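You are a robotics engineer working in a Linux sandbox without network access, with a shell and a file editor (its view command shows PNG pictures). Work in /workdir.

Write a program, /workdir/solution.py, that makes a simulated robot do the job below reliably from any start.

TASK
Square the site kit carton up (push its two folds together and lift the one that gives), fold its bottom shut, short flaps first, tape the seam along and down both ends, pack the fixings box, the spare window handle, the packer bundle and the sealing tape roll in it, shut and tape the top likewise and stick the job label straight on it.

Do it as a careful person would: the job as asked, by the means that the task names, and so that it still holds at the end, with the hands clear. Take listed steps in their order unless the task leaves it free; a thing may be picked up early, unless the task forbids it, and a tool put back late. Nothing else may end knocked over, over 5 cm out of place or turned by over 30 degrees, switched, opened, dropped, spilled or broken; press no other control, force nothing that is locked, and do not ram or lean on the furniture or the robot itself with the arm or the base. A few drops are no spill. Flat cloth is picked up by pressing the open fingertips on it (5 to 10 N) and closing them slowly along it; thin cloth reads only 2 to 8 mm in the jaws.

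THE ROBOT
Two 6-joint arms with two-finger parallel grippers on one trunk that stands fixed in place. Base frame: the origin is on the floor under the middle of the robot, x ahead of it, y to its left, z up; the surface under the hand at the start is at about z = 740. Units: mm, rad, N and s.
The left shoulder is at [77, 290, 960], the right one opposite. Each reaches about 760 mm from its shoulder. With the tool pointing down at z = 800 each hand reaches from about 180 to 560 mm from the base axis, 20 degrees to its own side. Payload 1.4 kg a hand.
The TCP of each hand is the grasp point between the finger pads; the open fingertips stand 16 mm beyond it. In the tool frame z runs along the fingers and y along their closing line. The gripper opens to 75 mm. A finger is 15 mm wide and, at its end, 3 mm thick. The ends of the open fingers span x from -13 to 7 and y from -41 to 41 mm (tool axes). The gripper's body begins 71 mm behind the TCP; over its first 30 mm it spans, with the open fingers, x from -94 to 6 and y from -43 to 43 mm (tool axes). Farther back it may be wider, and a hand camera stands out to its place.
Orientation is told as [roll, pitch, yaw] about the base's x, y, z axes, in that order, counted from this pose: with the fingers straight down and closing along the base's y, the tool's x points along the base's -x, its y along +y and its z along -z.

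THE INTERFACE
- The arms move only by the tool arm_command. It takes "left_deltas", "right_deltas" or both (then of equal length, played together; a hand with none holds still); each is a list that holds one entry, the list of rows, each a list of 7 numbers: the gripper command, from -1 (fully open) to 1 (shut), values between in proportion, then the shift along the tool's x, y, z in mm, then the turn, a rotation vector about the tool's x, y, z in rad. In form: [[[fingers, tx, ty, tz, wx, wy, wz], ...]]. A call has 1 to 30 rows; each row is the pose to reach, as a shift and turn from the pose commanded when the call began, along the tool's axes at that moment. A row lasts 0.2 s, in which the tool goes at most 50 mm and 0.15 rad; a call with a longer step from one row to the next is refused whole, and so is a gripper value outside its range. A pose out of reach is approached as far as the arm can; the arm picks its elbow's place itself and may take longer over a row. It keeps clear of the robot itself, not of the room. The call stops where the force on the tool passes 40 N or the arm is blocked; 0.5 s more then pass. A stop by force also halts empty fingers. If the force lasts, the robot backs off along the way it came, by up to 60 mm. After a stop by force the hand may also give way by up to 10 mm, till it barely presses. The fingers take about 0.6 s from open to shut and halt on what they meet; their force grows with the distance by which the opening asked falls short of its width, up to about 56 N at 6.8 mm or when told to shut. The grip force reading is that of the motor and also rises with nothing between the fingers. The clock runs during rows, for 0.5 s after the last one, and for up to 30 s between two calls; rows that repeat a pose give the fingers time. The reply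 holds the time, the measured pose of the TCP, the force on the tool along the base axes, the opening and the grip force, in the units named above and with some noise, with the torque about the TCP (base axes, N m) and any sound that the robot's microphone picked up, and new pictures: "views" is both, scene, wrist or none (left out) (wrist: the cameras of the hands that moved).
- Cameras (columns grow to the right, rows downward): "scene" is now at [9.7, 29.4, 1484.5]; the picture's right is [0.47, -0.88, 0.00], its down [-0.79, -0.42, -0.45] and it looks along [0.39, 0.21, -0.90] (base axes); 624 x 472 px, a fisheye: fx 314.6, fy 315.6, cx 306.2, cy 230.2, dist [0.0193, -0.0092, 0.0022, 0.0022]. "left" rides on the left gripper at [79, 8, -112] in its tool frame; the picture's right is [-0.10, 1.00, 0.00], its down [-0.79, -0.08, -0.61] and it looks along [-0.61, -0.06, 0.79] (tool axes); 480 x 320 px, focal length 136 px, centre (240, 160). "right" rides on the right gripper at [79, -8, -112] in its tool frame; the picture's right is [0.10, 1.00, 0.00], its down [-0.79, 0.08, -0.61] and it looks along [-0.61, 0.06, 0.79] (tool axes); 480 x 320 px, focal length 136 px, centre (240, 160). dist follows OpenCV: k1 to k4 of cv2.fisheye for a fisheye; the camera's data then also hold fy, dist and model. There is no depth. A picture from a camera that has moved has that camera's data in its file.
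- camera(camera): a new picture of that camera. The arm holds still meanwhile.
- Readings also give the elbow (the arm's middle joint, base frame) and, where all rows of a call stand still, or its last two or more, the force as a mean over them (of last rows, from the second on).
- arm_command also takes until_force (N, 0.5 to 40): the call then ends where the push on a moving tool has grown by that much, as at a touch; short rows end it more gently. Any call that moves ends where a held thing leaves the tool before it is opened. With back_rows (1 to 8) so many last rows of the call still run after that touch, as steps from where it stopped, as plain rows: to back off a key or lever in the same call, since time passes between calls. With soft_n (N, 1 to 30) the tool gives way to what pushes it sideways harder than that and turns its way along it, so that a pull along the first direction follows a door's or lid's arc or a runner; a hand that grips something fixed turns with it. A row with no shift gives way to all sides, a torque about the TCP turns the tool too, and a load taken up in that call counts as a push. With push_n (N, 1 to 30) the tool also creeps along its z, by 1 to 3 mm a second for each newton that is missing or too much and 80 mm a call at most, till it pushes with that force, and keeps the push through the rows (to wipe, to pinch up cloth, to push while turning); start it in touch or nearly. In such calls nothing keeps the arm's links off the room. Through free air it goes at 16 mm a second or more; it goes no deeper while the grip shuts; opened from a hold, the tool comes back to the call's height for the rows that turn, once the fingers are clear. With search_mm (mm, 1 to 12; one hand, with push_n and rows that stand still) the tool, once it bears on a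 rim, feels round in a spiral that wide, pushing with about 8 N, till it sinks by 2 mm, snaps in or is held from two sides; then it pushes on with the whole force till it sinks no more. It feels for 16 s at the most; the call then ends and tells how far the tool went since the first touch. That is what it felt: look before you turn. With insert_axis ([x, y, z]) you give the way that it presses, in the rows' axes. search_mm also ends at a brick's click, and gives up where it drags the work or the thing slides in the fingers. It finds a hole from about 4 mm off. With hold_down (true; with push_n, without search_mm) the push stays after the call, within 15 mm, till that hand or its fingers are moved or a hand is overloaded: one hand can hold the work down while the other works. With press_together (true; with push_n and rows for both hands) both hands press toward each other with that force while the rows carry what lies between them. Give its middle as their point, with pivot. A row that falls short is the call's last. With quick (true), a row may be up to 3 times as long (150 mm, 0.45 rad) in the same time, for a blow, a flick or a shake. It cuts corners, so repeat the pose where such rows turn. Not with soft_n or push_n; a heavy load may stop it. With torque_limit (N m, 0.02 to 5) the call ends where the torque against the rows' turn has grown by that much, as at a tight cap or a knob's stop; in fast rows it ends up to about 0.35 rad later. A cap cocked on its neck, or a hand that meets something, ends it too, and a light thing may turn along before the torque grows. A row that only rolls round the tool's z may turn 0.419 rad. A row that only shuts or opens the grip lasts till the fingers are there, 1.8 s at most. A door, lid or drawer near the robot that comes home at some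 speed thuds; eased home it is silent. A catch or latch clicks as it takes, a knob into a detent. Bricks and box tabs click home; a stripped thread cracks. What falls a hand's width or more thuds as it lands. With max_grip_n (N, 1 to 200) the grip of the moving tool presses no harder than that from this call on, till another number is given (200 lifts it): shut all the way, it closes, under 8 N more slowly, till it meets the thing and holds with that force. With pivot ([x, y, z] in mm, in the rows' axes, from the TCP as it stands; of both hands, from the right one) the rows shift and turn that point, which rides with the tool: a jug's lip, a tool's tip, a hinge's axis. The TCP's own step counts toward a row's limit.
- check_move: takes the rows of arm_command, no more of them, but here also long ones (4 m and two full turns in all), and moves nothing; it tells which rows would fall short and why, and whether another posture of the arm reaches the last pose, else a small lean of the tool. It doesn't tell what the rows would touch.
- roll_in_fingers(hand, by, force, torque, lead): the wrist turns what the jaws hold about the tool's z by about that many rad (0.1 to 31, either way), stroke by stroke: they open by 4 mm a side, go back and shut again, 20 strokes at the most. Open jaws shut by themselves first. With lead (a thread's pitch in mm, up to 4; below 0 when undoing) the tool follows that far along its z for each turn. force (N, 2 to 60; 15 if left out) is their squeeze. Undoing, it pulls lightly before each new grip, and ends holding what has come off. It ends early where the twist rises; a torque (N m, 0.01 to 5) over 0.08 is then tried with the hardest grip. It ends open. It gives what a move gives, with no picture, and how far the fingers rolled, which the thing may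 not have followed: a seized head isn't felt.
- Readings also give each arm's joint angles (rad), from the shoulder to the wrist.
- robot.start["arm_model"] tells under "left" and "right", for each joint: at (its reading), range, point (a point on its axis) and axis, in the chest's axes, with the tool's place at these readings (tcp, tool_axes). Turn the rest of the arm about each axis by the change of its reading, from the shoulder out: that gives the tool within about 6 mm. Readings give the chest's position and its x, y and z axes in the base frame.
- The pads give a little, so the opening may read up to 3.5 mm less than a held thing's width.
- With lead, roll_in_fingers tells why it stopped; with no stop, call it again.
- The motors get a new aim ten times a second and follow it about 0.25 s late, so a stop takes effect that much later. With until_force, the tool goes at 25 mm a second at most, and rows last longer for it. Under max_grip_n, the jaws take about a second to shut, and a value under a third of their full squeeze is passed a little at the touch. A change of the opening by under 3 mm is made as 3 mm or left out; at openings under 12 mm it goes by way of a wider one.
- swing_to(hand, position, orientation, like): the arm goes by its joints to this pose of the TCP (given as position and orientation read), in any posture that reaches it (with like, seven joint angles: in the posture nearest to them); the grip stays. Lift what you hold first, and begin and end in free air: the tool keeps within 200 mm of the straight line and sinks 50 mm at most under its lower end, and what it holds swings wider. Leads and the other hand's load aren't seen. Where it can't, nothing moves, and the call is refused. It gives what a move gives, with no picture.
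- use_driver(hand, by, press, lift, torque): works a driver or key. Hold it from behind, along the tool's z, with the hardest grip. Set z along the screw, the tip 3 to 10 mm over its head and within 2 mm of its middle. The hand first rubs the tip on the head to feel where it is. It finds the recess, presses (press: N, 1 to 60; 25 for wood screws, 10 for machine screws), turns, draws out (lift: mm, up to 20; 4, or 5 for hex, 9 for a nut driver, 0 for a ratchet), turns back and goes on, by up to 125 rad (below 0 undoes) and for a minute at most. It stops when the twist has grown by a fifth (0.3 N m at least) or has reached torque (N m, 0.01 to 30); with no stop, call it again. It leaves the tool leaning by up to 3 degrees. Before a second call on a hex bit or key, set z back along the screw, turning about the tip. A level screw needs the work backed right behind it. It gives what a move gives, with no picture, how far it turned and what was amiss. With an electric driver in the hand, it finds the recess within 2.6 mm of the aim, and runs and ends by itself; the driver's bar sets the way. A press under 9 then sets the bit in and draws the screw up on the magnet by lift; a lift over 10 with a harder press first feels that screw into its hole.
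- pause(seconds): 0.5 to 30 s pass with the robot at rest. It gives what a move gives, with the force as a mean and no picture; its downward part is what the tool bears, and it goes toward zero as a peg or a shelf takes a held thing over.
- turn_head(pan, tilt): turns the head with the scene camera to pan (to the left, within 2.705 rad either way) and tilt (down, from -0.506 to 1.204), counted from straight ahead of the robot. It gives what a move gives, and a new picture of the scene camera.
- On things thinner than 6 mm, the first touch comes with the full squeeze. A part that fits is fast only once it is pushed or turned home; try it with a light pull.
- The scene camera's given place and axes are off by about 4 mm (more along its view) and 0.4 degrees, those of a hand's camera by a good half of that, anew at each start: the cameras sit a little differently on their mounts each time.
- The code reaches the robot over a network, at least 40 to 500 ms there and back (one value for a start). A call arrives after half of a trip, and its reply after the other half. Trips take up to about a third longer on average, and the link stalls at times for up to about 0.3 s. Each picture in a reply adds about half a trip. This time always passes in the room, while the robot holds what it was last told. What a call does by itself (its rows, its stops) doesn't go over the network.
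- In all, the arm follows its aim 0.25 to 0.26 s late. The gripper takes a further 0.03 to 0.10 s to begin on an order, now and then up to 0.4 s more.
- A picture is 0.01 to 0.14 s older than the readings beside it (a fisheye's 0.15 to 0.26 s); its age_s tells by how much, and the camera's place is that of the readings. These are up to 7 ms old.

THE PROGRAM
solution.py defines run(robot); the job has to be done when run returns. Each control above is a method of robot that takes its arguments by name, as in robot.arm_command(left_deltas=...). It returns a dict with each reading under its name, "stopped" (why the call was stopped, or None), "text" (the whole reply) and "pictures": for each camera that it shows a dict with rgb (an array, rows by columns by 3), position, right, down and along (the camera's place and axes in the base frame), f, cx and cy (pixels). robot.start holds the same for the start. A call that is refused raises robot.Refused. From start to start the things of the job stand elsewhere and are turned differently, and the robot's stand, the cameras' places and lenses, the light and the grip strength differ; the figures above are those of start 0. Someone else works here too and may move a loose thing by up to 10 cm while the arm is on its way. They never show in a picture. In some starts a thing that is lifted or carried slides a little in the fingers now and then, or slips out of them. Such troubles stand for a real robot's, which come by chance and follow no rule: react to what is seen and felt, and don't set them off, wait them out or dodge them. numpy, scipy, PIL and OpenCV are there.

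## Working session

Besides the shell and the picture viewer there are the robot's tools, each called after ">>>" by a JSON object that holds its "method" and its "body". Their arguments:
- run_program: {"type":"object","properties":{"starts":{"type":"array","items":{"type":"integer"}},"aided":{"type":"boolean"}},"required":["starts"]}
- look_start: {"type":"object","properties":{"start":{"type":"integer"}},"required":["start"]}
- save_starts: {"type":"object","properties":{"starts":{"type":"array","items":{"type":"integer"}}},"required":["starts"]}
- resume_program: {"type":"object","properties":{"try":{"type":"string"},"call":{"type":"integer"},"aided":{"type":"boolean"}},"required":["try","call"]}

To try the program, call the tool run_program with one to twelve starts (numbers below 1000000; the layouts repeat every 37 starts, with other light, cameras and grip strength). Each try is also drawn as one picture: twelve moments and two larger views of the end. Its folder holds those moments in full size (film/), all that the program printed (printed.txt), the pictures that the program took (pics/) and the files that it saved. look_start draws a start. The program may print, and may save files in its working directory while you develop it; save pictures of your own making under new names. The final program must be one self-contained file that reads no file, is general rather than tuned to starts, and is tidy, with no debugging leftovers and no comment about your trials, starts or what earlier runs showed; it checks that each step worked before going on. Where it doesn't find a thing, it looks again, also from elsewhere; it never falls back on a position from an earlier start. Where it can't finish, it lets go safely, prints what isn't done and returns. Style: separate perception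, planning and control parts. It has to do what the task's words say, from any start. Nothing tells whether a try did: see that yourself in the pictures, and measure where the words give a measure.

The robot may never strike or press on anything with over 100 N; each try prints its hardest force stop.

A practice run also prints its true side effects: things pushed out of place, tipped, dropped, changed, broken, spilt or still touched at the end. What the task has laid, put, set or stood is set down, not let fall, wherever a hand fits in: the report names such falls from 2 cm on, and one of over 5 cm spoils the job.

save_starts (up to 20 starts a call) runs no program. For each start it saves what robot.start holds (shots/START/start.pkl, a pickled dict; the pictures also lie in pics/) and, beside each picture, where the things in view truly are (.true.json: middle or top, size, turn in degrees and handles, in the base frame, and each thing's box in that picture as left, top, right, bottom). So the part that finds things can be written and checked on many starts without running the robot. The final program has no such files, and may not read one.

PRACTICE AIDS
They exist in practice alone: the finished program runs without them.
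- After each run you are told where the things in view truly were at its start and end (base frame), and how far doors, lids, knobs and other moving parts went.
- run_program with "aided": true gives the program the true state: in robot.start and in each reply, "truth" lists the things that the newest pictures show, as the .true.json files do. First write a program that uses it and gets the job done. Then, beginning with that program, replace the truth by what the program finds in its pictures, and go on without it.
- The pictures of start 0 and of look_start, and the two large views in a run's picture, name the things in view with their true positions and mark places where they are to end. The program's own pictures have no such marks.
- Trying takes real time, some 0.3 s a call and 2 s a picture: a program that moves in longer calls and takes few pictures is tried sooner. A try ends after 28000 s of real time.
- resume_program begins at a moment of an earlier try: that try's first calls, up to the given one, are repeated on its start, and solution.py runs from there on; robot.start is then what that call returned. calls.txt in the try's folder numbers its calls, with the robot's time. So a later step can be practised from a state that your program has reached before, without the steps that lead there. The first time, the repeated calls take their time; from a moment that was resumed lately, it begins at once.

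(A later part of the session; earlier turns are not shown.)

>>> {"method": "run_program", "body": {"starts": [667,668,671,672,673,675,676,679,680,682,685,686]}}

```text
start 667: the program ran to its end; ended at 2245 s after 963 calls; force stops 0; side effects: none; picture: runs/102_start667/film.png
truly, at the start (base frame, mm): fixings box middle [315.0, 66.0, 756.0], turned 29.0 degrees; site kit carton inside top [439.0, -61.0, 818.0], turned -103.0 degrees; spare window handle middle [502.0, 311.0, 749.0], turned 83.0 degrees; packer bundle middle [262.0, 224.0, 752.0], turned 74.0 degrees; sealing tape roll middle [438.0, 157.0, 750.0], turned 148.0 degrees; job label middle [602.0, 171.0, 815.0], turned -109.0 degrees; site kit carton front bottom flap middle [396.0, -51.0, 742.0], turned to 0.0 degrees (shut 90.0, open 0.0); site kit carton left bottom flap middle [408.0, -17.0, 748.0], turned to 0.0 degrees (shut 90.0, open 0.0); site kit carton back bottom flap middle [362.0, -196.0, 751.0], turned to 0.0 degrees (shut 90.0, open 0.0); site kit carton left wall middle [488.0, -36.0, 748.0], turned to 2.0 degrees (shut 90.0, open 0.0); site kit carton back wall middle [446.0, -216.0, 751.0], turned to 178.0 degrees (shut 90.0, open 0.0); site kit carton left top flap middle [569.0, -55.0, 748.0], turned to 0.0 degrees (shut 90.0, open 0.0); site kit carton back top flap middle [530.0, -236.0, 751.0], turned to 0.0 degrees (shut 90.0, open 0.0); label feeder middle [627.0, 163.0, 777.0], turned -109.0 degrees
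truly, at the end (base frame, mm): sealing tape roll middle [421.0, -25.0, 789.0], turned 82.0 degrees; job label middle [415.0, -46.0, 840.0], turned -95.0 degrees
truly, parts that move: site kit carton front bottom flap turns from 90 (shut) to 0 (open) degrees: 0 at the start, -1.6 to 90.4 on the way, 90 at the end; site kit carton left bottom flap turns from 90 (shut) to 0 (open) degrees: 0 at the start, 0 to 150.5 on the way, 89.7 at the end; site kit carton back bottom flap turns from 90 (shut) to 0 (open) degrees: 0 at the start, -7.8 to 90.3 on the way, 90 at the end; site kit carton left wall turns from 90 (shut) to 0 (open) degrees: 2 at the start, 2 to 135 on the way, 87.7 at the end; site kit carton back wall turns from 90 (shut) to 0 (open) degrees: 178 at the start, 45 to 178 on the way, 90.3 at the end; site kit carton left top flap turns from 90 (shut) to 0 (open) degrees: 0 at the start, -0.3 to 144.2 on the way, 87.5 at the end; site kit carton back top flap turns from 90 (shut) to 0 (open) degrees: 0 at the start, -0.4 to 90.2 on the way, 90.1 at the end; site kit carton front top flap turns from 90 (shut) to 0 (open) degrees: 0 at the start, -0.8 to 90.3 on the way, 90.1 at the end
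#963 ended after 18 put the tape gun back

start 668: the program ran to its end; ended at 2350 s after 982 calls; force stops 0; side effects: none; picture: runs/102_start668/film.png
truly, at the start (base frame, mm): fixings box middle [452.0, -3.0, 756.0], turned 96.0 degrees; site kit carton inside top [446.0, -278.0, 818.0], turned -106.0 degrees; spare window handle middle [436.0, 196.0, 749.0], turned -125.0 degrees; packer bundle middle [585.0, -119.0, 752.0], turned -153.0 degrees; sealing tape roll middle [341.0, -33.0, 750.0], turned -51.0 degrees; job label middle [633.0, 48.0, 815.0], turned -55.0 degrees; site kit carton left bottom flap middle [418.0, -233.0, 748.0], turned to 0.0 degrees (shut 90.0, open 0.0); site kit carton front bottom flap middle [404.0, -266.0, 742.0], turned to 0.0 degrees (shut 90.0, open 0.0); site kit carton back bottom flap middle [362.0, -410.0, 751.0], turned to 0.0 degrees (shut 90.0, open 0.0); site kit carton left wall middle [497.0, -256.0, 748.0], turned to 2.0 degrees (shut 90.0, open 0.0); site kit carton back wall middle [445.0, -434.0, 751.0], turned to 178.0 degrees (shut 90.0, open 0.0); site kit carton left top flap middle [576.0, -279.0, 748.0], turned to 0.0 degrees (shut 90.0, open 0.0); site kit carton back top flap middle [528.0, -458.0, 751.0], turned to 0.0 degrees (shut 90.0, open 0.0)
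truly, at the end (base frame, mm): site kit carton middle [383.0, -212.0, 790.0], turned 156.0 degrees; sealing tape roll middle [409.0, -161.0, 789.0], turned -69.0 degrees; job label middle [429.0, -111.0, 840.0], turned -116.0 degrees; red tape gun middle [428.0, -621.0, 769.0], turned 9.0 degrees
truly, parts that move: site kit carton left bottom flap turns from 90 (shut) to 0 (open) degrees: 0 at the start, 0 to 148.3 on the way, 89.7 at the end; site kit carton front bottom flap turns from 90 (shut) to 0 (open) degrees: 0 at the start, -1.1 to 90.3 on the way, 90.1 at the end; site kit carton back bottom flap turns from 90 (shut) to 0 (open) degrees: 0 at the start, -7.6 to 90 on the way, 90 at the end; site kit carton left wall turns from 90 (shut) to 0 (open) degrees: 2 at the start, 2 to 135 on the way, 88.9 at the end; site kit carton back wall turns from 90 (shut) to 0 (open) degrees: 178 at the start, 45 to 178 on the way, 90.5 at the end; site kit carton left top flap turns from 90 (shut) to 0 (open) degrees: 0 at the start, 0 to 143.7 on the way, 89.7 at the end; site kit carton back top flap turns from 90 (shut) to 0 (open) degrees: 0 at the start, -0.6 to 89.9 on the way, 89.9 at the end; site kit carton front top flap turns from 90 (shut) to 0 (open) degrees: 0 at the start, -1.3 to 90.3 on the way, 90 at the end
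Trouble: stopped in row 5 (right hand): the held thing left the tool; the commanded pose is now the measured one.
#982 ended after 18 put the tape gun back

start 671: the program ran to its end; ended at 2562 s after 1045 calls; force stops 1, the hardest at 40 N; side effects: none; picture: runs/102_start671/film.png
truly, at the start (base frame, mm): site kit carton middle [382.0, -248.0, 742.0], turned -77.0 degrees; fixings box middle [411.0, -39.0, 756.0], turned 141.0 degrees; site kit carton inside top [341.0, -257.0, 818.0], turned -77.0 degrees; spare window handle middle [551.0, -175.0, 749.0], turned 98.0 degrees; packer bundle middle [267.0, 79.0, 752.0], turned -84.0 degrees; sealing tape roll middle [445.0, 68.0, 750.0], turned 118.0 degrees; job label middle [581.0, 73.0, 815.0], turned -110.0 degrees; site kit carton left bottom flap middle [294.0, -232.0, 748.0], turned to 0.0 degrees (shut 90.0, open 0.0); site kit carton front bottom flap middle [298.0, -267.0, 742.0], turned to 0.0 degrees (shut 90.0, open 0.0); site kit carton left wall middle [374.0, -214.0, 748.0], turned to 2.0 degrees (shut 90.0, open 0.0); site kit carton left top flap middle [454.0, -195.0, 748.0], turned to 0.0 degrees (shut 90.0, open 0.0); site kit carton front top flap middle [466.0, -229.0, 742.0], turned to 0.0 degrees (shut 90.0, open 0.0); site kit carton back bottom flap middle [331.0, -413.0, 751.0], turned to 0.0 degrees (shut 90.0, open 0.0); site kit carton back wall middle [415.0, -394.0, 751.0], turned to 178.0 degrees (shut 90.0, open 0.0); site kit carton back top flap middle [499.0, -375.0, 751.0], turned to 0.0 degrees (shut 90.0, open 0.0)
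truly, at the end (base frame, mm): site kit carton middle [419.0, -153.0, 790.0], turned 158.0 degrees; sealing tape roll middle [448.0, -105.0, 789.0], turned -126.0 degrees; job label middle [463.0, -55.0, 840.0], turned -112.0 degrees
truly, parts that move: site kit carton left bottom flap turns from 90 (shut) to 0 (open) degrees: 0 at the start, -0.1 to 145.4 on the way, 89.7 at the end; site kit carton front bottom flap turns from 90 (shut) to 0 (open) degrees: 0 at the start, -3 to 90.3 on the way, 90 at the end; site kit carton left wall turns from 90 (shut) to 0 (open) degrees: 2 at the start, 2 to 135 on the way, 87.8 at the end; site kit carton left top flap turns from 90 (shut) to 0 (open) degrees: 0 at the start, -0.4 to 144.2 on the way, 87.5 at the end; site kit carton front top flap turns from 90 (shut) to 0 (open) degrees: 0 at the start, -0.5 to 90.3 on the way, 90 at the end; site kit carton back bottom flap turns from 90 (shut) to 0 (open) degrees: 0 at the start, -8.4 to 90 on the way, 90 at the end; site kit carton back wall turns from 90 (shut) to 0 (open) degrees: 178 at the start, 45 to 178 on the way, 90.5 at the end; site kit carton back top flap turns from 90 (shut) to 0 (open) degrees: 0 at the start, -0.1 to 89.9 on the way, 89.9 at the end
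Trouble: stopped in row 4 (right hand): the force on the tool passed its limit at 40 N (the readings are from after the stop); the commanded pose is now the measured one.
Trouble: the fixings box is not in the jaws.
#1045 ended after 18 put the tape gun back

start 672: the program ran to its end; ended at 2129 s after 915 calls; force stops 0; side effects: none; picture: runs/102_start672/film.png
truly, at the start (base frame, mm): fixings box middle [438.0, 247.0, 756.0], turned -5.0 degrees; site kit carton inside top [514.0, -187.0, 818.0], turned -104.0 degrees; spare window handle middle [557.0, 12.0, 749.0], turned 23.0 degrees; packer bundle middle [428.0, 18.0, 752.0], turned -71.0 degrees; sealing tape roll middle [490.0, 125.0, 750.0], turned 110.0 degrees; job label middle [594.0, 171.0, 815.0], turned -68.0 degrees; site kit carton front bottom flap middle [471.0, -176.0, 742.0], turned to 0.0 degrees (shut 90.0, open 0.0); site kit carton left bottom flap middle [483.0, -143.0, 748.0], turned to 0.0 degrees (shut 90.0, open 0.0); site kit carton back bottom flap middle [435.0, -321.0, 751.0], turned to 0.0 degrees (shut 90.0, open 0.0); site kit carton left wall middle [563.0, -163.0, 748.0], turned to 2.0 degrees (shut 90.0, open 0.0); site kit carton back wall middle [518.0, -342.0, 751.0], turned to 178.0 degrees (shut 90.0, open 0.0); site kit carton left top flap middle [643.0, -182.0, 748.0], turned to 0.0 degrees (shut 90.0, open 0.0)
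truly, at the end (base frame, mm): sealing tape roll middle [431.0, -74.0, 789.0], turned -148.0 degrees; job label middle [443.0, -20.0, 840.0], turned -109.0 degrees
truly, parts that move: site kit carton front bottom flap turns from 90 (shut) to 0 (open) degrees: 0 at the start, -1.5 to 90.3 on the way, 90.1 at the end; site kit carton left bottom flap turns from 90 (shut) to 0 (open) degrees: 0 at the start, 0 to 149.2 on the way, 89.7 at the end; site kit carton back bottom flap turns from 90 (shut) to 0 (open) degrees: 0 at the start, -7.5 to 90.1 on the way, 90 at the end; site kit carton left wall turns from 90 (shut) to 0 (open) degrees: 2 at the start, 2 to 134.8 on the way, 88.1 at the end; site kit carton back wall turns from 90 (shut) to 0 (open) degrees: 178 at the start, 45.2 to 178 on the way, 90.5 at the end; site kit carton left top flap turns from 90 (shut) to 0 (open) degrees: 0 at the start, -1.7 to 144.2 on the way, 87.5 at the end; site kit carton back top flap turns from 90 (shut) to 0 (open) degrees: 0 at the start, -0.4 to 89.9 on the way, 89.9 at the end; site kit carton front top flap turns from 90 (shut) to 0 (open) degrees: 0 at the start, -0.8 to 90.3 on the way, 90.1 at the end
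#915 ended after 18 put the tape gun back

start 673: the program ran to its end; ended at 2203 s after 1010 calls; force stops 0; side effects: none; picture: runs/102_start673/film.png
truly, at the start (base frame, mm): fixings box middle [514.0, 23.0, 756.0], turned 47.0 degrees; site kit carton inside top [460.0, -277.0, 818.0], turned 26.0 degrees; spare window handle middle [380.0, 291.0, 749.0], turned -179.0 degrees; packer bundle middle [509.0, 171.0, 752.0], turned -42.0 degrees; sealing tape roll middle [374.0, 71.0, 750.0], turned -166.0 degrees; job label middle [657.0, 30.0, 815.0], turned -87.0 degrees; site kit carton left top flap middle [374.0, -180.0, 748.0], turned to 0.0 degrees (shut 90.0, open 0.0); site kit carton left wall middle [410.0, -255.0, 748.0], turned to 2.0 degrees (shut 90.0, open 0.0); site kit carton front top flap middle [404.0, -162.0, 742.0], turned to 0.0 degrees (shut 90.0, open 0.0); site kit carton left bottom flap middle [446.0, -329.0, 748.0], turned to 0.0 degrees (shut 90.0, open 0.0); site kit carton front bottom flap middle [480.0, -317.0, 742.0], turned to 0.0 degrees (shut 90.0, open 0.0); site kit carton back top flap middle [539.0, -96.0, 751.0], turned to 0.0 degrees (shut 90.0, open 0.0); site kit carton back wall middle [576.0, -173.0, 751.0], turned to 178.0 degrees (shut 90.0, open 0.0); site kit carton back bottom flap middle [614.0, -251.0, 751.0], turned to 0.0 degrees (shut 90.0, open 0.0); site kit carton right top flap middle [572.0, -84.0, 744.0], turned to -0.0 degrees (shut 90.0, open 0.0)
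truly, at the end (base frame, mm): site kit carton middle [408.0, -116.0, 790.0], turned 163.0 degrees; sealing tape roll middle [426.0, -60.0, 789.0], turned 178.0 degrees; job label middle [440.0, -13.0, 840.0], turned -108.0 degrees
truly, parts that move: site kit carton left top flap turns from 90 (shut) to 0 (open) degrees: 0 at the start, 0 to 144.2 on the way, 89.8 at the end; site kit carton left wall turns from 90 (shut) to 0 (open) degrees: 2 at the start, 2 to 135 on the way, 88.5 at the end; site kit carton front top flap turns from 90 (shut) to 0 (open) degrees: 0 at the start, -0.4 to 90.3 on the way, 90.1 at the end; site kit carton left bottom flap turns from 90 (shut) to 0 (open) degrees: 0 at the start, 0 to 151.1 on the way, 89.7 at the end; site kit carton front bottom flap turns from 90 (shut) to 0 (open) degrees: 0 at the start, -0.8 to 90.4 on the way, 90 at the end; site kit carton back top flap turns from 90 (shut) to 0 (open) degrees: 0 at the start, -0.7 to 90.1 on the way, 90.1 at the end; site kit carton back wall turns from 90 (shut) to 0 (open) degrees: 178 at the start, 45 to 178 on the way, 90.4 at the end; site kit carton back bottom flap turns from 90 (shut) to 0 (open) degrees: 0 at the start, -8.4 to 90.2 on the way, 90.1 at the end
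Trouble: stopped in row 3 (left hand): the arm was blocked (hand on something outside); the commanded pose is now the measured one.
#1010 ended after 18 put the tape gun back

start 675: the program ran to its end; ended at 2313 s after 934 calls; force stops 1, the hardest at 40 N; side effects: none; picture: runs/102_start675/film.png
truly, at the start (base frame, mm): fixings box middle [407.0, 90.0, 756.0], turned -100.0 degrees; site kit carton inside top [507.0, -156.0, 818.0], turned -129.0 degrees; spare window handle middle [600.0, -23.0, 749.0], turned 0.0 degrees; packer bundle middle [315.0, 175.0, 752.0], turned 73.0 degrees; sealing tape roll middle [403.0, 255.0, 750.0], turned -78.0 degrees; job label middle [556.0, 96.0, 815.0], turned -97.0 degrees; site kit carton back bottom flap middle [379.0, -245.0, 751.0], turned to 0.0 degrees (shut 90.0, open 0.0); site kit carton right bottom flap middle [360.0, -275.0, 744.0], turned to -0.0 degrees (shut 90.0, open 0.0); site kit carton back wall middle [446.0, -299.0, 751.0], turned to 178.0 degrees (shut 90.0, open 0.0); site kit carton front bottom flap middle [473.0, -128.0, 742.0], turned to 0.0 degrees (shut 90.0, open 0.0); site kit carton left bottom flap middle [498.0, -103.0, 748.0], turned to 0.0 degrees (shut 90.0, open 0.0); site kit carton left wall middle [562.0, -155.0, 748.0], turned to 2.0 degrees (shut 90.0, open 0.0); site kit carton back top flap middle [513.0, -353.0, 751.0], turned to 0.0 degrees (shut 90.0, open 0.0); label feeder middle [581.0, 93.0, 777.0], turned -97.0 degrees; site kit carton left top flap middle [626.0, -207.0, 748.0], turned to 0.0 degrees (shut 90.0, open 0.0)
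truly, at the end (base frame, mm): site kit carton middle [420.0, -161.0, 790.0], turned 158.0 degrees; sealing tape roll middle [443.0, -111.0, 789.0], turned -97.0 degrees; job label middle [460.0, -61.0, 841.0], turned -115.0 degrees
truly, parts that move: site kit carton back bottom flap turns from 90 (shut) to 0 (open) degrees: 0 at the start, -7.5 to 90.3 on the way, 90 at the end; site kit carton right bottom flap turns from 90 (shut) to 0 (open) degrees: -0 at the start, -0 to 147.9 on the way, 89.7 at the end; site kit carton back wall turns from 90 (shut) to 0 (open) degrees: 178 at the start, 45 to 178 on the way, 90.3 at the end; site kit carton front bottom flap turns from 90 (shut) to 0 (open) degrees: 0 at the start, -1.1 to 90.3 on the way, 90 at the end; site kit carton left bottom flap turns from 90 (shut) to 0 (open) degrees: 0 at the start, 0 to 147.9 on the way, 89.7 at the end; site kit carton left wall turns from 90 (shut) to 0 (open) degrees: 2 at the start, 2 to 135 on the way, 89.7 at the end; site kit carton back top flap turns from 90 (shut) to 0 (open) degrees: 0 at the start, -0.6 to 88.9 on the way, 88.9 at the end; site kit carton left top flap turns from 90 (shut) to 0 (open) degrees: 0 at the start, 0 to 139.1 on the way, 86.9 at the end
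Trouble: stopped in row 1 (left hand): the force on the tool passed its limit at 40 N (the readings are from after the stop); the commanded pose is now the measured one.
#934 ended after 18 put the tape gun back

start 676: the program ran to its end; ended at 2088 s after 949 calls; force stops 0; side effects: none; picture: runs/102_start676/film.png
truly, at the start (base frame, mm): site kit carton middle [488.0, -149.0, 742.0], turned -85.0 degrees; fixings box middle [413.0, 76.0, 756.0], turned 142.0 degrees; site kit carton inside top [446.0, -152.0, 818.0], turned -85.0 degrees; spare window handle middle [538.0, 229.0, 749.0], turned -115.0 degrees; packer bundle middle [565.0, 47.0, 752.0], turned -173.0 degrees; sealing tape roll middle [409.0, 235.0, 750.0], turned 126.0 degrees; job label middle [698.0, 167.0, 815.0], turned -103.0 degrees; site kit carton left bottom flap middle [403.0, -121.0, 748.0], turned to 0.0 degrees (shut 90.0, open 0.0); site kit carton front bottom flap middle [402.0, -156.0, 742.0], turned to 0.0 degrees (shut 90.0, open 0.0); site kit carton left wall middle [485.0, -114.0, 748.0], turned to 2.0 degrees (shut 90.0, open 0.0); site kit carton back bottom flap middle [416.0, -306.0, 751.0], turned to 0.0 degrees (shut 90.0, open 0.0); site kit carton back wall middle [502.0, -298.0, 751.0], turned to 178.0 degrees (shut 90.0, open 0.0); site kit carton left top flap middle [567.0, -106.0, 748.0], turned to 0.0 degrees (shut 90.0, open 0.0); site kit carton front top flap middle [574.0, -141.0, 742.0], turned to 0.0 degrees (shut 90.0, open 0.0); site kit carton back top flap middle [588.0, -290.0, 751.0], turned to 0.0 degrees (shut 90.0, open 0.0)
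truly, at the end (base frame, mm): site kit carton middle [420.0, -127.0, 790.0], turned 158.0 degrees; packer bundle middle [503.0, -26.0, 759.0], turned 158.0 degrees; sealing tape roll middle [450.0, -76.0, 789.0], turned 84.0 degrees; job label middle [461.0, -24.0, 840.0], turned -112.0 degrees
truly, parts that move: site kit carton left bottom flap turns from 90 (shut) to 0 (open) degrees: 0 at the start, 0 to 150.1 on the way, 89.7 at the end; site kit carton front bottom flap turns from 90 (shut) to 0 (open) degrees: 0 at the start, -0.4 to 90.4 on the way, 90.1 at the end; site kit carton left wall turns from 90 (shut) to 0 (open) degrees: 2 at the start, 2 to 135 on the way, 89.4 at the end; site kit carton back bottom flap turns from 90 (shut) to 0 (open) degrees: 0 at the start, -7.3 to 90.4 on the way, 90 at the end; site kit carton back wall turns from 90 (shut) to 0 (open) degrees: 178 at the start, 45 to 178 on the way, 90.6 at the end; site kit carton left top flap turns from 90 (shut) to 0 (open) degrees: 0 at the start, -1.5 to 144.2 on the way, 89.8 at the end; site kit carton front top flap turns from 90 (shut) to 0 (open) degrees: 0 at the start, -0.2 to 90.3 on the way, 90.1 at the end; site kit carton back top flap turns from 90 (shut) to 0 (open) degrees: 0 at the start, -0.9 to 89.9 on the way, 89.9 at the end
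#949 ended after 18 put the tape gun back

start 679: the program ran to its end; ended at 2188 s after 929 calls; force stops 0; side effects: none; picture: runs/102_start679/film.png
truly, at the start (base frame, mm): site kit carton middle [474.0, -98.0, 742.0], turned -60.0 degrees; fixings box middle [555.0, 131.0, 756.0], turned -177.0 degrees; site kit carton inside top [438.0, -119.0, 818.0], turned -60.0 degrees; spare window handle middle [620.0, 258.0, 749.0], turned -99.0 degrees; packer bundle middle [521.0, 229.0, 752.0], turned -25.0 degrees; sealing tape roll middle [451.0, 398.0, 750.0], turned 102.0 degrees; job label middle [727.0, 244.0, 815.0], turned -87.0 degrees; site kit carton left bottom flap middle [385.0, -109.0, 748.0], turned to 0.0 degrees (shut 90.0, open 0.0); site kit carton front bottom flap middle [400.0, -141.0, 742.0], turned to 0.0 degrees (shut 90.0, open 0.0); site kit carton left wall middle [457.0, -68.0, 748.0], turned to 2.0 degrees (shut 90.0, open 0.0); site kit carton left top flap middle [528.0, -26.0, 748.0], turned to 0.0 degrees (shut 90.0, open 0.0); site kit carton back bottom flap middle [475.0, -271.0, 751.0], turned to 0.0 degrees (shut 90.0, open 0.0); site kit carton front top flap middle [549.0, -55.0, 742.0], turned to 0.0 degrees (shut 90.0, open 0.0); site kit carton back wall middle [550.0, -228.0, 751.0], turned to 178.0 degrees (shut 90.0, open 0.0); site kit carton back top flap middle [624.0, -184.0, 751.0], turned to 0.0 degrees (shut 90.0, open 0.0)
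truly, at the end (base frame, mm): site kit carton middle [423.0, -115.0, 790.0], turned 158.0 degrees; sealing tape roll middle [447.0, -66.0, 789.0], turned 81.0 degrees; job label middle [457.0, -16.0, 840.0], turned -111.0 degrees
truly, parts that move: site kit carton left bottom flap turns from 90 (shut) to 0 (open) degrees: 0 at the start, 0 to 142.8 on the way, 89.7 at the end; site kit carton front bottom flap turns from 90 (shut) to 0 (open) degrees: 0 at the start, -1.7 to 90.3 on the way, 90 at the end; site kit carton left wall turns from 90 (shut) to 0 (open) degrees: 2 at the start, 2 to 135 on the way, 87.9 at the end; site kit carton left top flap turns from 90 (shut) to 0 (open) degrees: 0 at the start, 0 to 140.6 on the way, 87.8 at the end; site kit carton back bottom flap turns from 90 (shut) to 0 (open) degrees: 0 at the start, -7.2 to 90 on the way, 89.9 at the end; site kit carton front top flap turns from 90 (shut) to 0 (open) degrees: 0 at the start, -1.4 to 90.3 on the way, 90.1 at the end; site kit carton back wall turns from 90 (shut) to 0 (open) degrees: 178 at the start, 45 to 178 on the way, 91.5 at the end; site kit carton back top flap turns from 90 (shut) to 0 (open) degrees: 0 at the start, -0.7 to 89.7 on the way, 89.7 at the end
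#929 ended after 18 put the tape gun back

start 680: the program ran to its end; ended at 2371 s after 945 calls; force stops 0; side effects: none; picture: runs/102_start680/film.png
truly, at the start (base frame, mm): fixings box middle [288.0, 57.0, 756.0], turned 165.0 degrees; site kit carton inside top [350.0, -210.0, 818.0], turned -88.0 degrees; spare window handle middle [444.0, 104.0, 749.0], turned 49.0 degrees; packer bundle middle [366.0, 273.0, 752.0], turned 38.0 degrees; sealing tape roll middle [319.0, 155.0, 750.0], turned 68.0 degrees; job label middle [563.0, 73.0, 815.0], turned -97.0 degrees; site kit carton left bottom flap middle [309.0, -176.0, 748.0], turned to 0.0 degrees (shut 90.0, open 0.0); site kit carton front bottom flap middle [306.0, -211.0, 742.0], turned to 0.0 degrees (shut 90.0, open 0.0); site kit carton left wall middle [391.0, -173.0, 748.0], turned to 2.0 degrees (shut 90.0, open 0.0); site kit carton left top flap middle [473.0, -170.0, 748.0], turned to 0.0 degrees (shut 90.0, open 0.0); site kit carton back bottom flap middle [312.0, -361.0, 751.0], turned to 0.0 degrees (shut 90.0, open 0.0); site kit carton back wall middle [398.0, -358.0, 751.0], turned to 178.0 degrees (shut 90.0, open 0.0); site kit carton back top flap middle [484.0, -355.0, 751.0], turned to 0.0 degrees (shut 90.0, open 0.0); label feeder middle [589.0, 70.0, 777.0], turned -97.0 degrees
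truly, at the end (base frame, mm): sealing tape roll middle [441.0, -93.0, 789.0], turned 49.0 degrees; job label middle [454.0, -46.0, 840.0], turned -109.0 degrees; red tape gun middle [418.0, -630.0, 769.0], turned 1.0 degrees
truly, parts that move: site kit carton left bottom flap turns from 90 (shut) to 0 (open) degrees: 0 at the start, 0 to 146.3 on the way, 89.7 at the end; site kit carton front bottom flap turns from 90 (shut) to 0 (open) degrees: 0 at the start, -0.5 to 90.3 on the way, 90 at the end; site kit carton left wall turns from 90 (shut) to 0 (open) degrees: 2 at the start, 2 to 135 on the way, 87.5 at the end; site kit carton left top flap turns from 90 (shut) to 0 (open) degrees: 0 at the start, 0 to 144.2 on the way, 87.5 at the end; site kit carton back bottom flap turns from 90 (shut) to 0 (open) degrees: 0 at the start, -7.3 to 89.9 on the way, 89.9 at the end; site kit carton back wall turns from 90 (shut) to 0 (open) degrees: 178 at the start, 45 to 178 on the way, 90.6 at the end; site kit carton back top flap turns from 90 (shut) to 0 (open) degrees: 0 at the start, -0.3 to 89.8 on the way, 89.8 at the end; site kit carton front top flap turns from 90 (shut) to 0 (open) degrees: 0 at the start, -0.3 to 90.3 on the way, 90 at the end
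#945 ended after 18 put the tape gun back

start 682: the program ran to its end; ended at 2027 s after 896 calls; force stops 0; side effects: none; picture: runs/102_start682/film.png
truly, at the start (base frame, mm): site kit carton middle [446.0, -276.0, 742.0], turned -68.0 degrees; fixings box middle [353.0, -41.0, 756.0], turned 102.0 degrees; site kit carton inside top [407.0, -292.0, 818.0], turned -68.0 degrees; spare window handle middle [483.0, 122.0, 749.0], turned -103.0 degrees; packer bundle middle [363.0, 88.0, 752.0], turned -105.0 degrees; sealing tape roll middle [363.0, 216.0, 750.0], turned 28.0 degrees; job label middle [619.0, 101.0, 815.0], turned -106.0 degrees; site kit carton left bottom flap middle [356.0, -275.0, 748.0], turned to 0.0 degrees (shut 90.0, open 0.0); site kit carton front bottom flap middle [366.0, -309.0, 742.0], turned to 0.0 degrees (shut 90.0, open 0.0); site kit carton left wall middle [432.0, -244.0, 748.0], turned to 2.0 degrees (shut 90.0, open 0.0); site kit carton left top flap middle [509.0, -213.0, 748.0], turned to 0.0 degrees (shut 90.0, open 0.0); site kit carton front top flap middle [526.0, -244.0, 742.0], turned to 0.0 degrees (shut 90.0, open 0.0); site kit carton back bottom flap middle [422.0, -448.0, 751.0], turned to 0.0 degrees (shut 90.0, open 0.0); site kit carton back wall middle [502.0, -415.0, 751.0], turned to 178.0 degrees (shut 90.0, open 0.0); site kit carton back top flap middle [582.0, -383.0, 751.0], turned to 0.0 degrees (shut 90.0, open 0.0); red tape gun middle [529.0, -603.0, 769.0], turned 24.0 degrees
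truly, at the end (base frame, mm): site kit carton middle [418.0, -110.0, 790.0], turned 158.0 degrees; sealing tape roll middle [442.0, -60.0, 789.0], turned 8.0 degrees; job label middle [436.0, -72.0, 840.0], turned -114.0 degrees
truly, parts that move: site kit carton left bottom flap turns from 90 (shut) to 0 (open) degrees: 0 at the start, 0 to 148.3 on the way, 89.7 at the end; site kit carton front bottom flap turns from 90 (shut) to 0 (open) degrees: 0 at the start, -1.5 to 90.3 on the way, 90 at the end; site kit carton left wall turns from 90 (shut) to 0 (open) degrees: 2 at the start, 2 to 135 on the way, 87.5 at the end; site kit carton left top flap turns from 90 (shut) to 0 (open) degrees: 0 at the start, -2 to 143.3 on the way, 90 at the end; site kit carton front top flap turns from 90 (shut) to 0 (open) degrees: 0 at the start, -1.9 to 90.3 on the way, 90.1 at the end; site kit carton back bottom flap turns from 90 (shut) to 0 (open) degrees: 0 at the start, -8 to 89.9 on the way, 89.9 at the end; site kit carton back wall turns from 90 (shut) to 0 (open) degrees: 178 at the start, 45 to 178 on the way, 90.5 at the end; site kit carton back top flap turns from 90 (shut) to 0 (open) degrees: 0 at the start, -0.2 to 90.1 on the way, 89.8 at the end
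#896 ended after 18 put the tape gun back

start 685: the program ran to its end; ended at 2138 s after 965 calls; force stops 0; side effects: none; picture: runs/102_start685/film.png
truly, at the start (base frame, mm): fixings box middle [320.0, 32.0, 756.0], turned 101.0 degrees; site kit carton inside top [436.0, -133.0, 818.0], turned -83.0 degrees; spare window handle middle [341.0, 286.0, 749.0], turned -62.0 degrees; packer bundle middle [444.0, 168.0, 752.0], turned 90.0 degrees; sealing tape roll middle [317.0, 154.0, 750.0], turned 122.0 degrees; job label middle [583.0, 152.0, 815.0], turned -63.0 degrees; site kit carton left bottom flap middle [392.0, -104.0, 748.0], turned to 0.0 degrees (shut 90.0, open 0.0); site kit carton front bottom flap middle [393.0, -139.0, 742.0], turned to 0.0 degrees (shut 90.0, open 0.0); site kit carton back bottom flap middle [412.0, -288.0, 751.0], turned to 0.0 degrees (shut 90.0, open 0.0); site kit carton left wall middle [474.0, -93.0, 748.0], turned to 2.0 degrees (shut 90.0, open 0.0); site kit carton back wall middle [498.0, -276.0, 751.0], turned to 178.0 degrees (shut 90.0, open 0.0); label feeder middle [606.0, 163.0, 777.0], turned -63.0 degrees; site kit carton left top flap middle [555.0, -82.0, 748.0], turned to 0.0 degrees (shut 90.0, open 0.0); site kit carton back top flap middle [583.0, -265.0, 751.0], turned to 0.0 degrees (shut 90.0, open 0.0); red tape gun middle [415.0, -460.0, 769.0], turned -4.0 degrees
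truly, at the end (base frame, mm): sealing tape roll middle [438.0, -116.0, 789.0], turned 121.0 degrees; job label middle [433.0, -68.0, 840.0], turned -93.0 degrees; red tape gun middle [418.0, -461.0, 769.0], turned -4.0 degrees
truly, parts that move: site kit carton left bottom flap turns from 90 (shut) to 0 (open) degrees: 0 at the start, 0 to 147.4 on the way, 89.7 at the end; site kit carton front bottom flap turns from 90 (shut) to 0 (open) degrees: 0 at the start, 0 to 90.4 on the way, 90.1 at the end; site kit carton back bottom flap turns from 90 (shut) to 0 (open) degrees: 0 at the start, -9.3 to 89.9 on the way, 89.8 at the end; site kit carton left wall turns from 90 (shut) to 0 (open) degrees: 2 at the start, 2 to 135 on the way, 89.7 at the end; site kit carton back wall turns from 90 (shut) to 0 (open) degrees: 178 at the start, 45 to 178 on the way, 90.5 at the end; site kit carton left top flap turns from 90 (shut) to 0 (open) degrees: 0 at the start, -10.9 to 144.2 on the way, 87.5 at the end; site kit carton back top flap turns from 90 (shut) to 0 (open) degrees: 0 at the start, -0.4 to 89.7 on the way, 89.7 at the end; site kit carton front top flap turns from 90 (shut) to 0 (open) degrees: 0 at the start, -0.1 to 90.3 on the way, 90 at the end
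Trouble: stopped in row 4 (left hand): the held thing left the tool; the commanded pose is now the measured one.
Trouble: stopped in row 5 (left hand): the held thing left the tool; the commanded pose is now the measured one.
#965 ended after 18 put the tape gun back

start 686: the program ran to its end; ended at 2133 s after 936 calls; force stops 0; side effects: none; picture: runs/102_start686/film.png
truly, at the start (base frame, mm): fixings box middle [305.0, 65.0, 756.0], turned 4.0 degrees; site kit carton inside top [388.0, -150.0, 818.0], turned -91.0 degrees; spare window handle middle [461.0, 121.0, 749.0], turned -78.0 degrees; packer bundle middle [321.0, 136.0, 752.0], turned -8.0 degrees; sealing tape roll middle [362.0, 244.0, 750.0], turned -85.0 degrees; job label middle [560.0, 130.0, 815.0], turned -90.0 degrees; site kit carton left bottom flap middle [348.0, -114.0, 748.0], turned to 0.0 degrees (shut 90.0, open 0.0); site kit carton front bottom flap middle [344.0, -149.0, 742.0], turned to 0.0 degrees (shut 90.0, open 0.0); site kit carton left wall middle [431.0, -115.0, 748.0], turned to 2.0 degrees (shut 90.0, open 0.0); site kit carton back bottom flap middle [342.0, -299.0, 751.0], turned to 0.0 degrees (shut 90.0, open 0.0); site kit carton left top flap middle [513.0, -116.0, 748.0], turned to 0.0 degrees (shut 90.0, open 0.0); site kit carton front top flap middle [517.0, -151.0, 742.0], turned to 0.0 degrees (shut 90.0, open 0.0); site kit carton back wall middle [428.0, -300.0, 751.0], turned to 178.0 degrees (shut 90.0, open 0.0); site kit carton back top flap middle [515.0, -301.0, 751.0], turned to 0.0 degrees (shut 90.0, open 0.0); label feeder middle [586.0, 130.0, 777.0], turned -90.0 degrees
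truly, at the end (base frame, mm): site kit carton middle [423.0, -131.0, 790.0], turned 159.0 degrees; fixings box middle [435.0, -84.0, 763.0], turned -21.0 degrees; sealing tape roll middle [447.0, -85.0, 789.0], turned -104.0 degrees; job label middle [462.0, -29.0, 841.0], turned -112.0 degrees; red tape gun middle [420.0, -537.0, 769.0], turned 11.0 degrees
truly, parts that move: site kit carton left bottom flap turns from 90 (shut) to 0 (open) degrees: 0 at the start, 0 to 147 on the way, 89.7 at the end; site kit carton front bottom flap turns from 90 (shut) to 0 (open) degrees: 0 at the start, -0.7 to 90.3 on the way, 90 at the end; site kit carton left wall turns from 90 (shut) to 0 (open) degrees: 2 at the start, 2 to 135 on the way, 90 at the end; site kit carton back bottom flap turns from 90 (shut) to 0 (open) degrees: 0 at the start, -8.9 to 90.2 on the way, 90 at the end; site kit carton left top flap turns from 90 (shut) to 0 (open) degrees: 0 at the start, -1.3 to 144.2 on the way, 89.8 at the end; site kit carton front top flap turns from 90 (shut) to 0 (open) degrees: 0 at the start, 0 to 90.3 on the way, 90.1 at the end; site kit carton back wall turns from 90 (shut) to 0 (open) degrees: 178 at the start, 45 to 178 on the way, 90.4 at the end; site kit carton back top flap turns from 90 (shut) to 0 (open) degrees: 0 at the start, -0.3 to 89 on the way, 89 at the end
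#936 ended after 18 put the tape gun back
```

```bash
cd /workdir; for r in 671 673 675 685 668; do echo == $r; grep -v "find" runs/102_start$r/notes.txt | grep -B4 -A1 TROUBLE | grep -v "^--\|look" | cut -c1-130 ; done; grep -h "label \[" runs/102_*/notes.txt | awk 'NR%2==0' | cut -c1-80;  grep -h "taped" runs/102_*/notes.txt | awk '$3>0.5' | cut -c1-70 | head -30; ls runs/102_start667/film; python3 - <<'EOF'
import cv2,glob,numpy as np
ims=[]
for r in sorted(glob.glob('/workdir/runs/102_*')):
    im=cv2.imread(r+'/film.png'); ims.append(im)
print(ims[0].shape)
EOF
```

```text
== 671
#165 follow {'left': [-16.0, 8.0, -4.0], 'right': [31.0, -36.0, 19.0]}
#165 span 362.46
#166 follow {'left': [-22.0, 9.0, -5.0], 'right': [32.0, -32.0, 18.0]}
#166 span 363.18
#167 TROUBLE stopped in row 4 (right hand): the force on the tool passed its limit at 40 N (the readings are from after the stop);
#168 resync left [-1.5 -1.2 -0.   0.3 -2.8 -0.5]
#550 confirm fixings box left [-2.  -2.7 -0.1] 1.00 67
#558 grip fixings box 0.80 [-1.   0.  -0.7]
#558 TROUBLE the fixings box is not in the jaws
== 673
#157 follow {'left': [-1.0, 1.0, 4.0], 'right': [2.0, -1.0, 11.0]}
#158 follow {'left': [-1.0, 1.0, 7.0], 'right': [-4.0, -1.0, 4.0]}
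#160 follow {'left': [-1.0, -4.0, 8.0], 'right': [25.0, 2.0, 3.0]}
#161 follow {'left': [-1.0, -5.0, 9.0], 'right': [9.0, 2.0, 2.0]}
#162 TROUBLE stopped in row 3 (left hand): the arm was blocked (hand on something outside); the commanded pose is now the measured
#164 resync left [ 0.4 -1.1  0.6 -2.9  0.4  0.3]
== 675
#58 confirm window handle left [-4.3 -0.1 -1. ] 0.62 80
#65 grip window handle 15.30 [ 4.1 -1.3  5.1]
#77 set 15.30 [-3.4  0.7  2.5]
#78 TROUBLE stopped in row 1 (left hand): the force on the tool passed its limit at 40 N (the readings are from after the stop); t
#80 resync left [-0.5 -1.2  0.3  0.8 -1.  -1. ]
== 685
#50 set 49.40 [ 0.7  0.5 -0.4]
#58 confirm packer bundle left [ 0.9 -1.1 -0.1] 0.84 63
#66 grip packer bundle 28.10 [ 0.3  0.3 -0.8]
#68 TROUBLE stopped in row 4 (left hand): the held thing left the tool; the commanded pose is now the measured one
#69 resync left [-0.  -0.1  0.  -0.   0.2 -0.2]
#507 == 8 pack the fixings box cpu 1.07 clock 1151.80
#514 confirm window handle left [-2.   0.1 -0.5] 0.84 90
#521 grip window handle 15.40 [-0.3 -0.1 -0.4]
#523 TROUBLE stopped in row 5 (left hand): the held thing left the tool; the commanded pose is now the measured one
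#524 resync left [ 0.  -0.1  0.1 -0.1  0.   0.1]
== 668
#73 set 15.50 [-0.2  0.2  2.5]
#80 confirm packer bundle right [-1.2  2.8  1.3] 0.74 68
#87 grip packer bundle 29.50 [ 0.1  0.4 -2.7]
#89 TROUBLE stopped in row 5 (right hand): the held thing left the tool; the commanded pose is now the measured one
#90 resync right [-0.1 -0.1  0.  -0.1  0.   0. ]
#937 label [-1.2 -6.   1.2] 1.00 59
#958 label [ 0.9  0.8 -2.8] 1.00 57
#1021 label [-1.2 -4.1  0.1] 1.00 56
#892 label [ 2.3 -1.2 -2.6] 0.82 57
#986 label [-1.5 -2.4 -0.8] 0.95 57
#909 label [-3.5 -1.3 -2. ] 0.91 56
#925 label [-2.1 -1.  -0.3] 0.75 55
#904 label [-3.5 -4.9  0.2] 1.00 57
#918 label [-2.8 -2.3 -0.7] 1.00 57
#895 label [-0.9 -3.3 -2.6] 0.91 57
#940 label [-4.  -3.1 -2.9] 1.00 57
#912 label [-3.  -1.5 -1.5] 0.77 57
#451 taped 1.00 1.00 [90.  90.  90.  90.1]
#876 taped 1.00 1.00 [90. 90. 90. 90.]
#488 taped 1.00 1.00 [90.  90.  90.  89.8]
#883 taped 1.00 1.00 [90.  90.  90.  89.9]
#499 taped 1.00 1.00 [90.  90.  90.2 90. ]
#961 taped 1.00 1.00 [90.  90.  89.9 90. ]
#435 taped 1.00 1.00 [90.  90.  90.  90.1]
#830 taped 1.00 1.00 [90.  90.  89.9 89.9]
#502 taped 1.00 1.00 [90.  90.  90.  89.9]
#926 taped 1.00 1.00 [90.  90.  89.9 89.9]
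#439 taped 1.00 1.00 [90.  90.  90.  89.9]
#849 taped 1.00 1.00 [90.  90.  89.9 90. ]
#456 taped 1.00 1.00 [90.  90.  89.9 89.8]
#865 taped 1.00 1.00 [90.  90.  90.1 90. ]
#446 taped 1.00 1.00 [90.  90.  89.9 89.9]
#841 taped 1.00 1.00 [90.  90.  90.  89.9]
#425 taped 1.00 1.00 [90.  90.  89.9 89.9]
#858 taped 1.00 1.00 [90.  90.  89.9 89.9]
#430 taped 1.00 1.00 [90.  90.  90.  89.8]
#836 taped 1.00 1.00 [90.  90.  90.  89.9]
#449 taped 1.00 1.00 [90.  90.  90.  90.2]
#865 taped 1.00 1.00 [90.  90.  90.  89.9]
#451 taped 1.00 1.00 [90.  90.  90.3 90.2]
#852 taped 1.00 1.00 [90.  90.  90.  89.9]
00_0s.png
01_560s.png
02_917s.png
03_1234s.png
04_1450s.png
05_1638s.png
06_1780s.png
07_2051s.png
08_2058s.png
09_2086s.png
10_2199s.png
11_2245s.png
(1000, 1280, 3)
```

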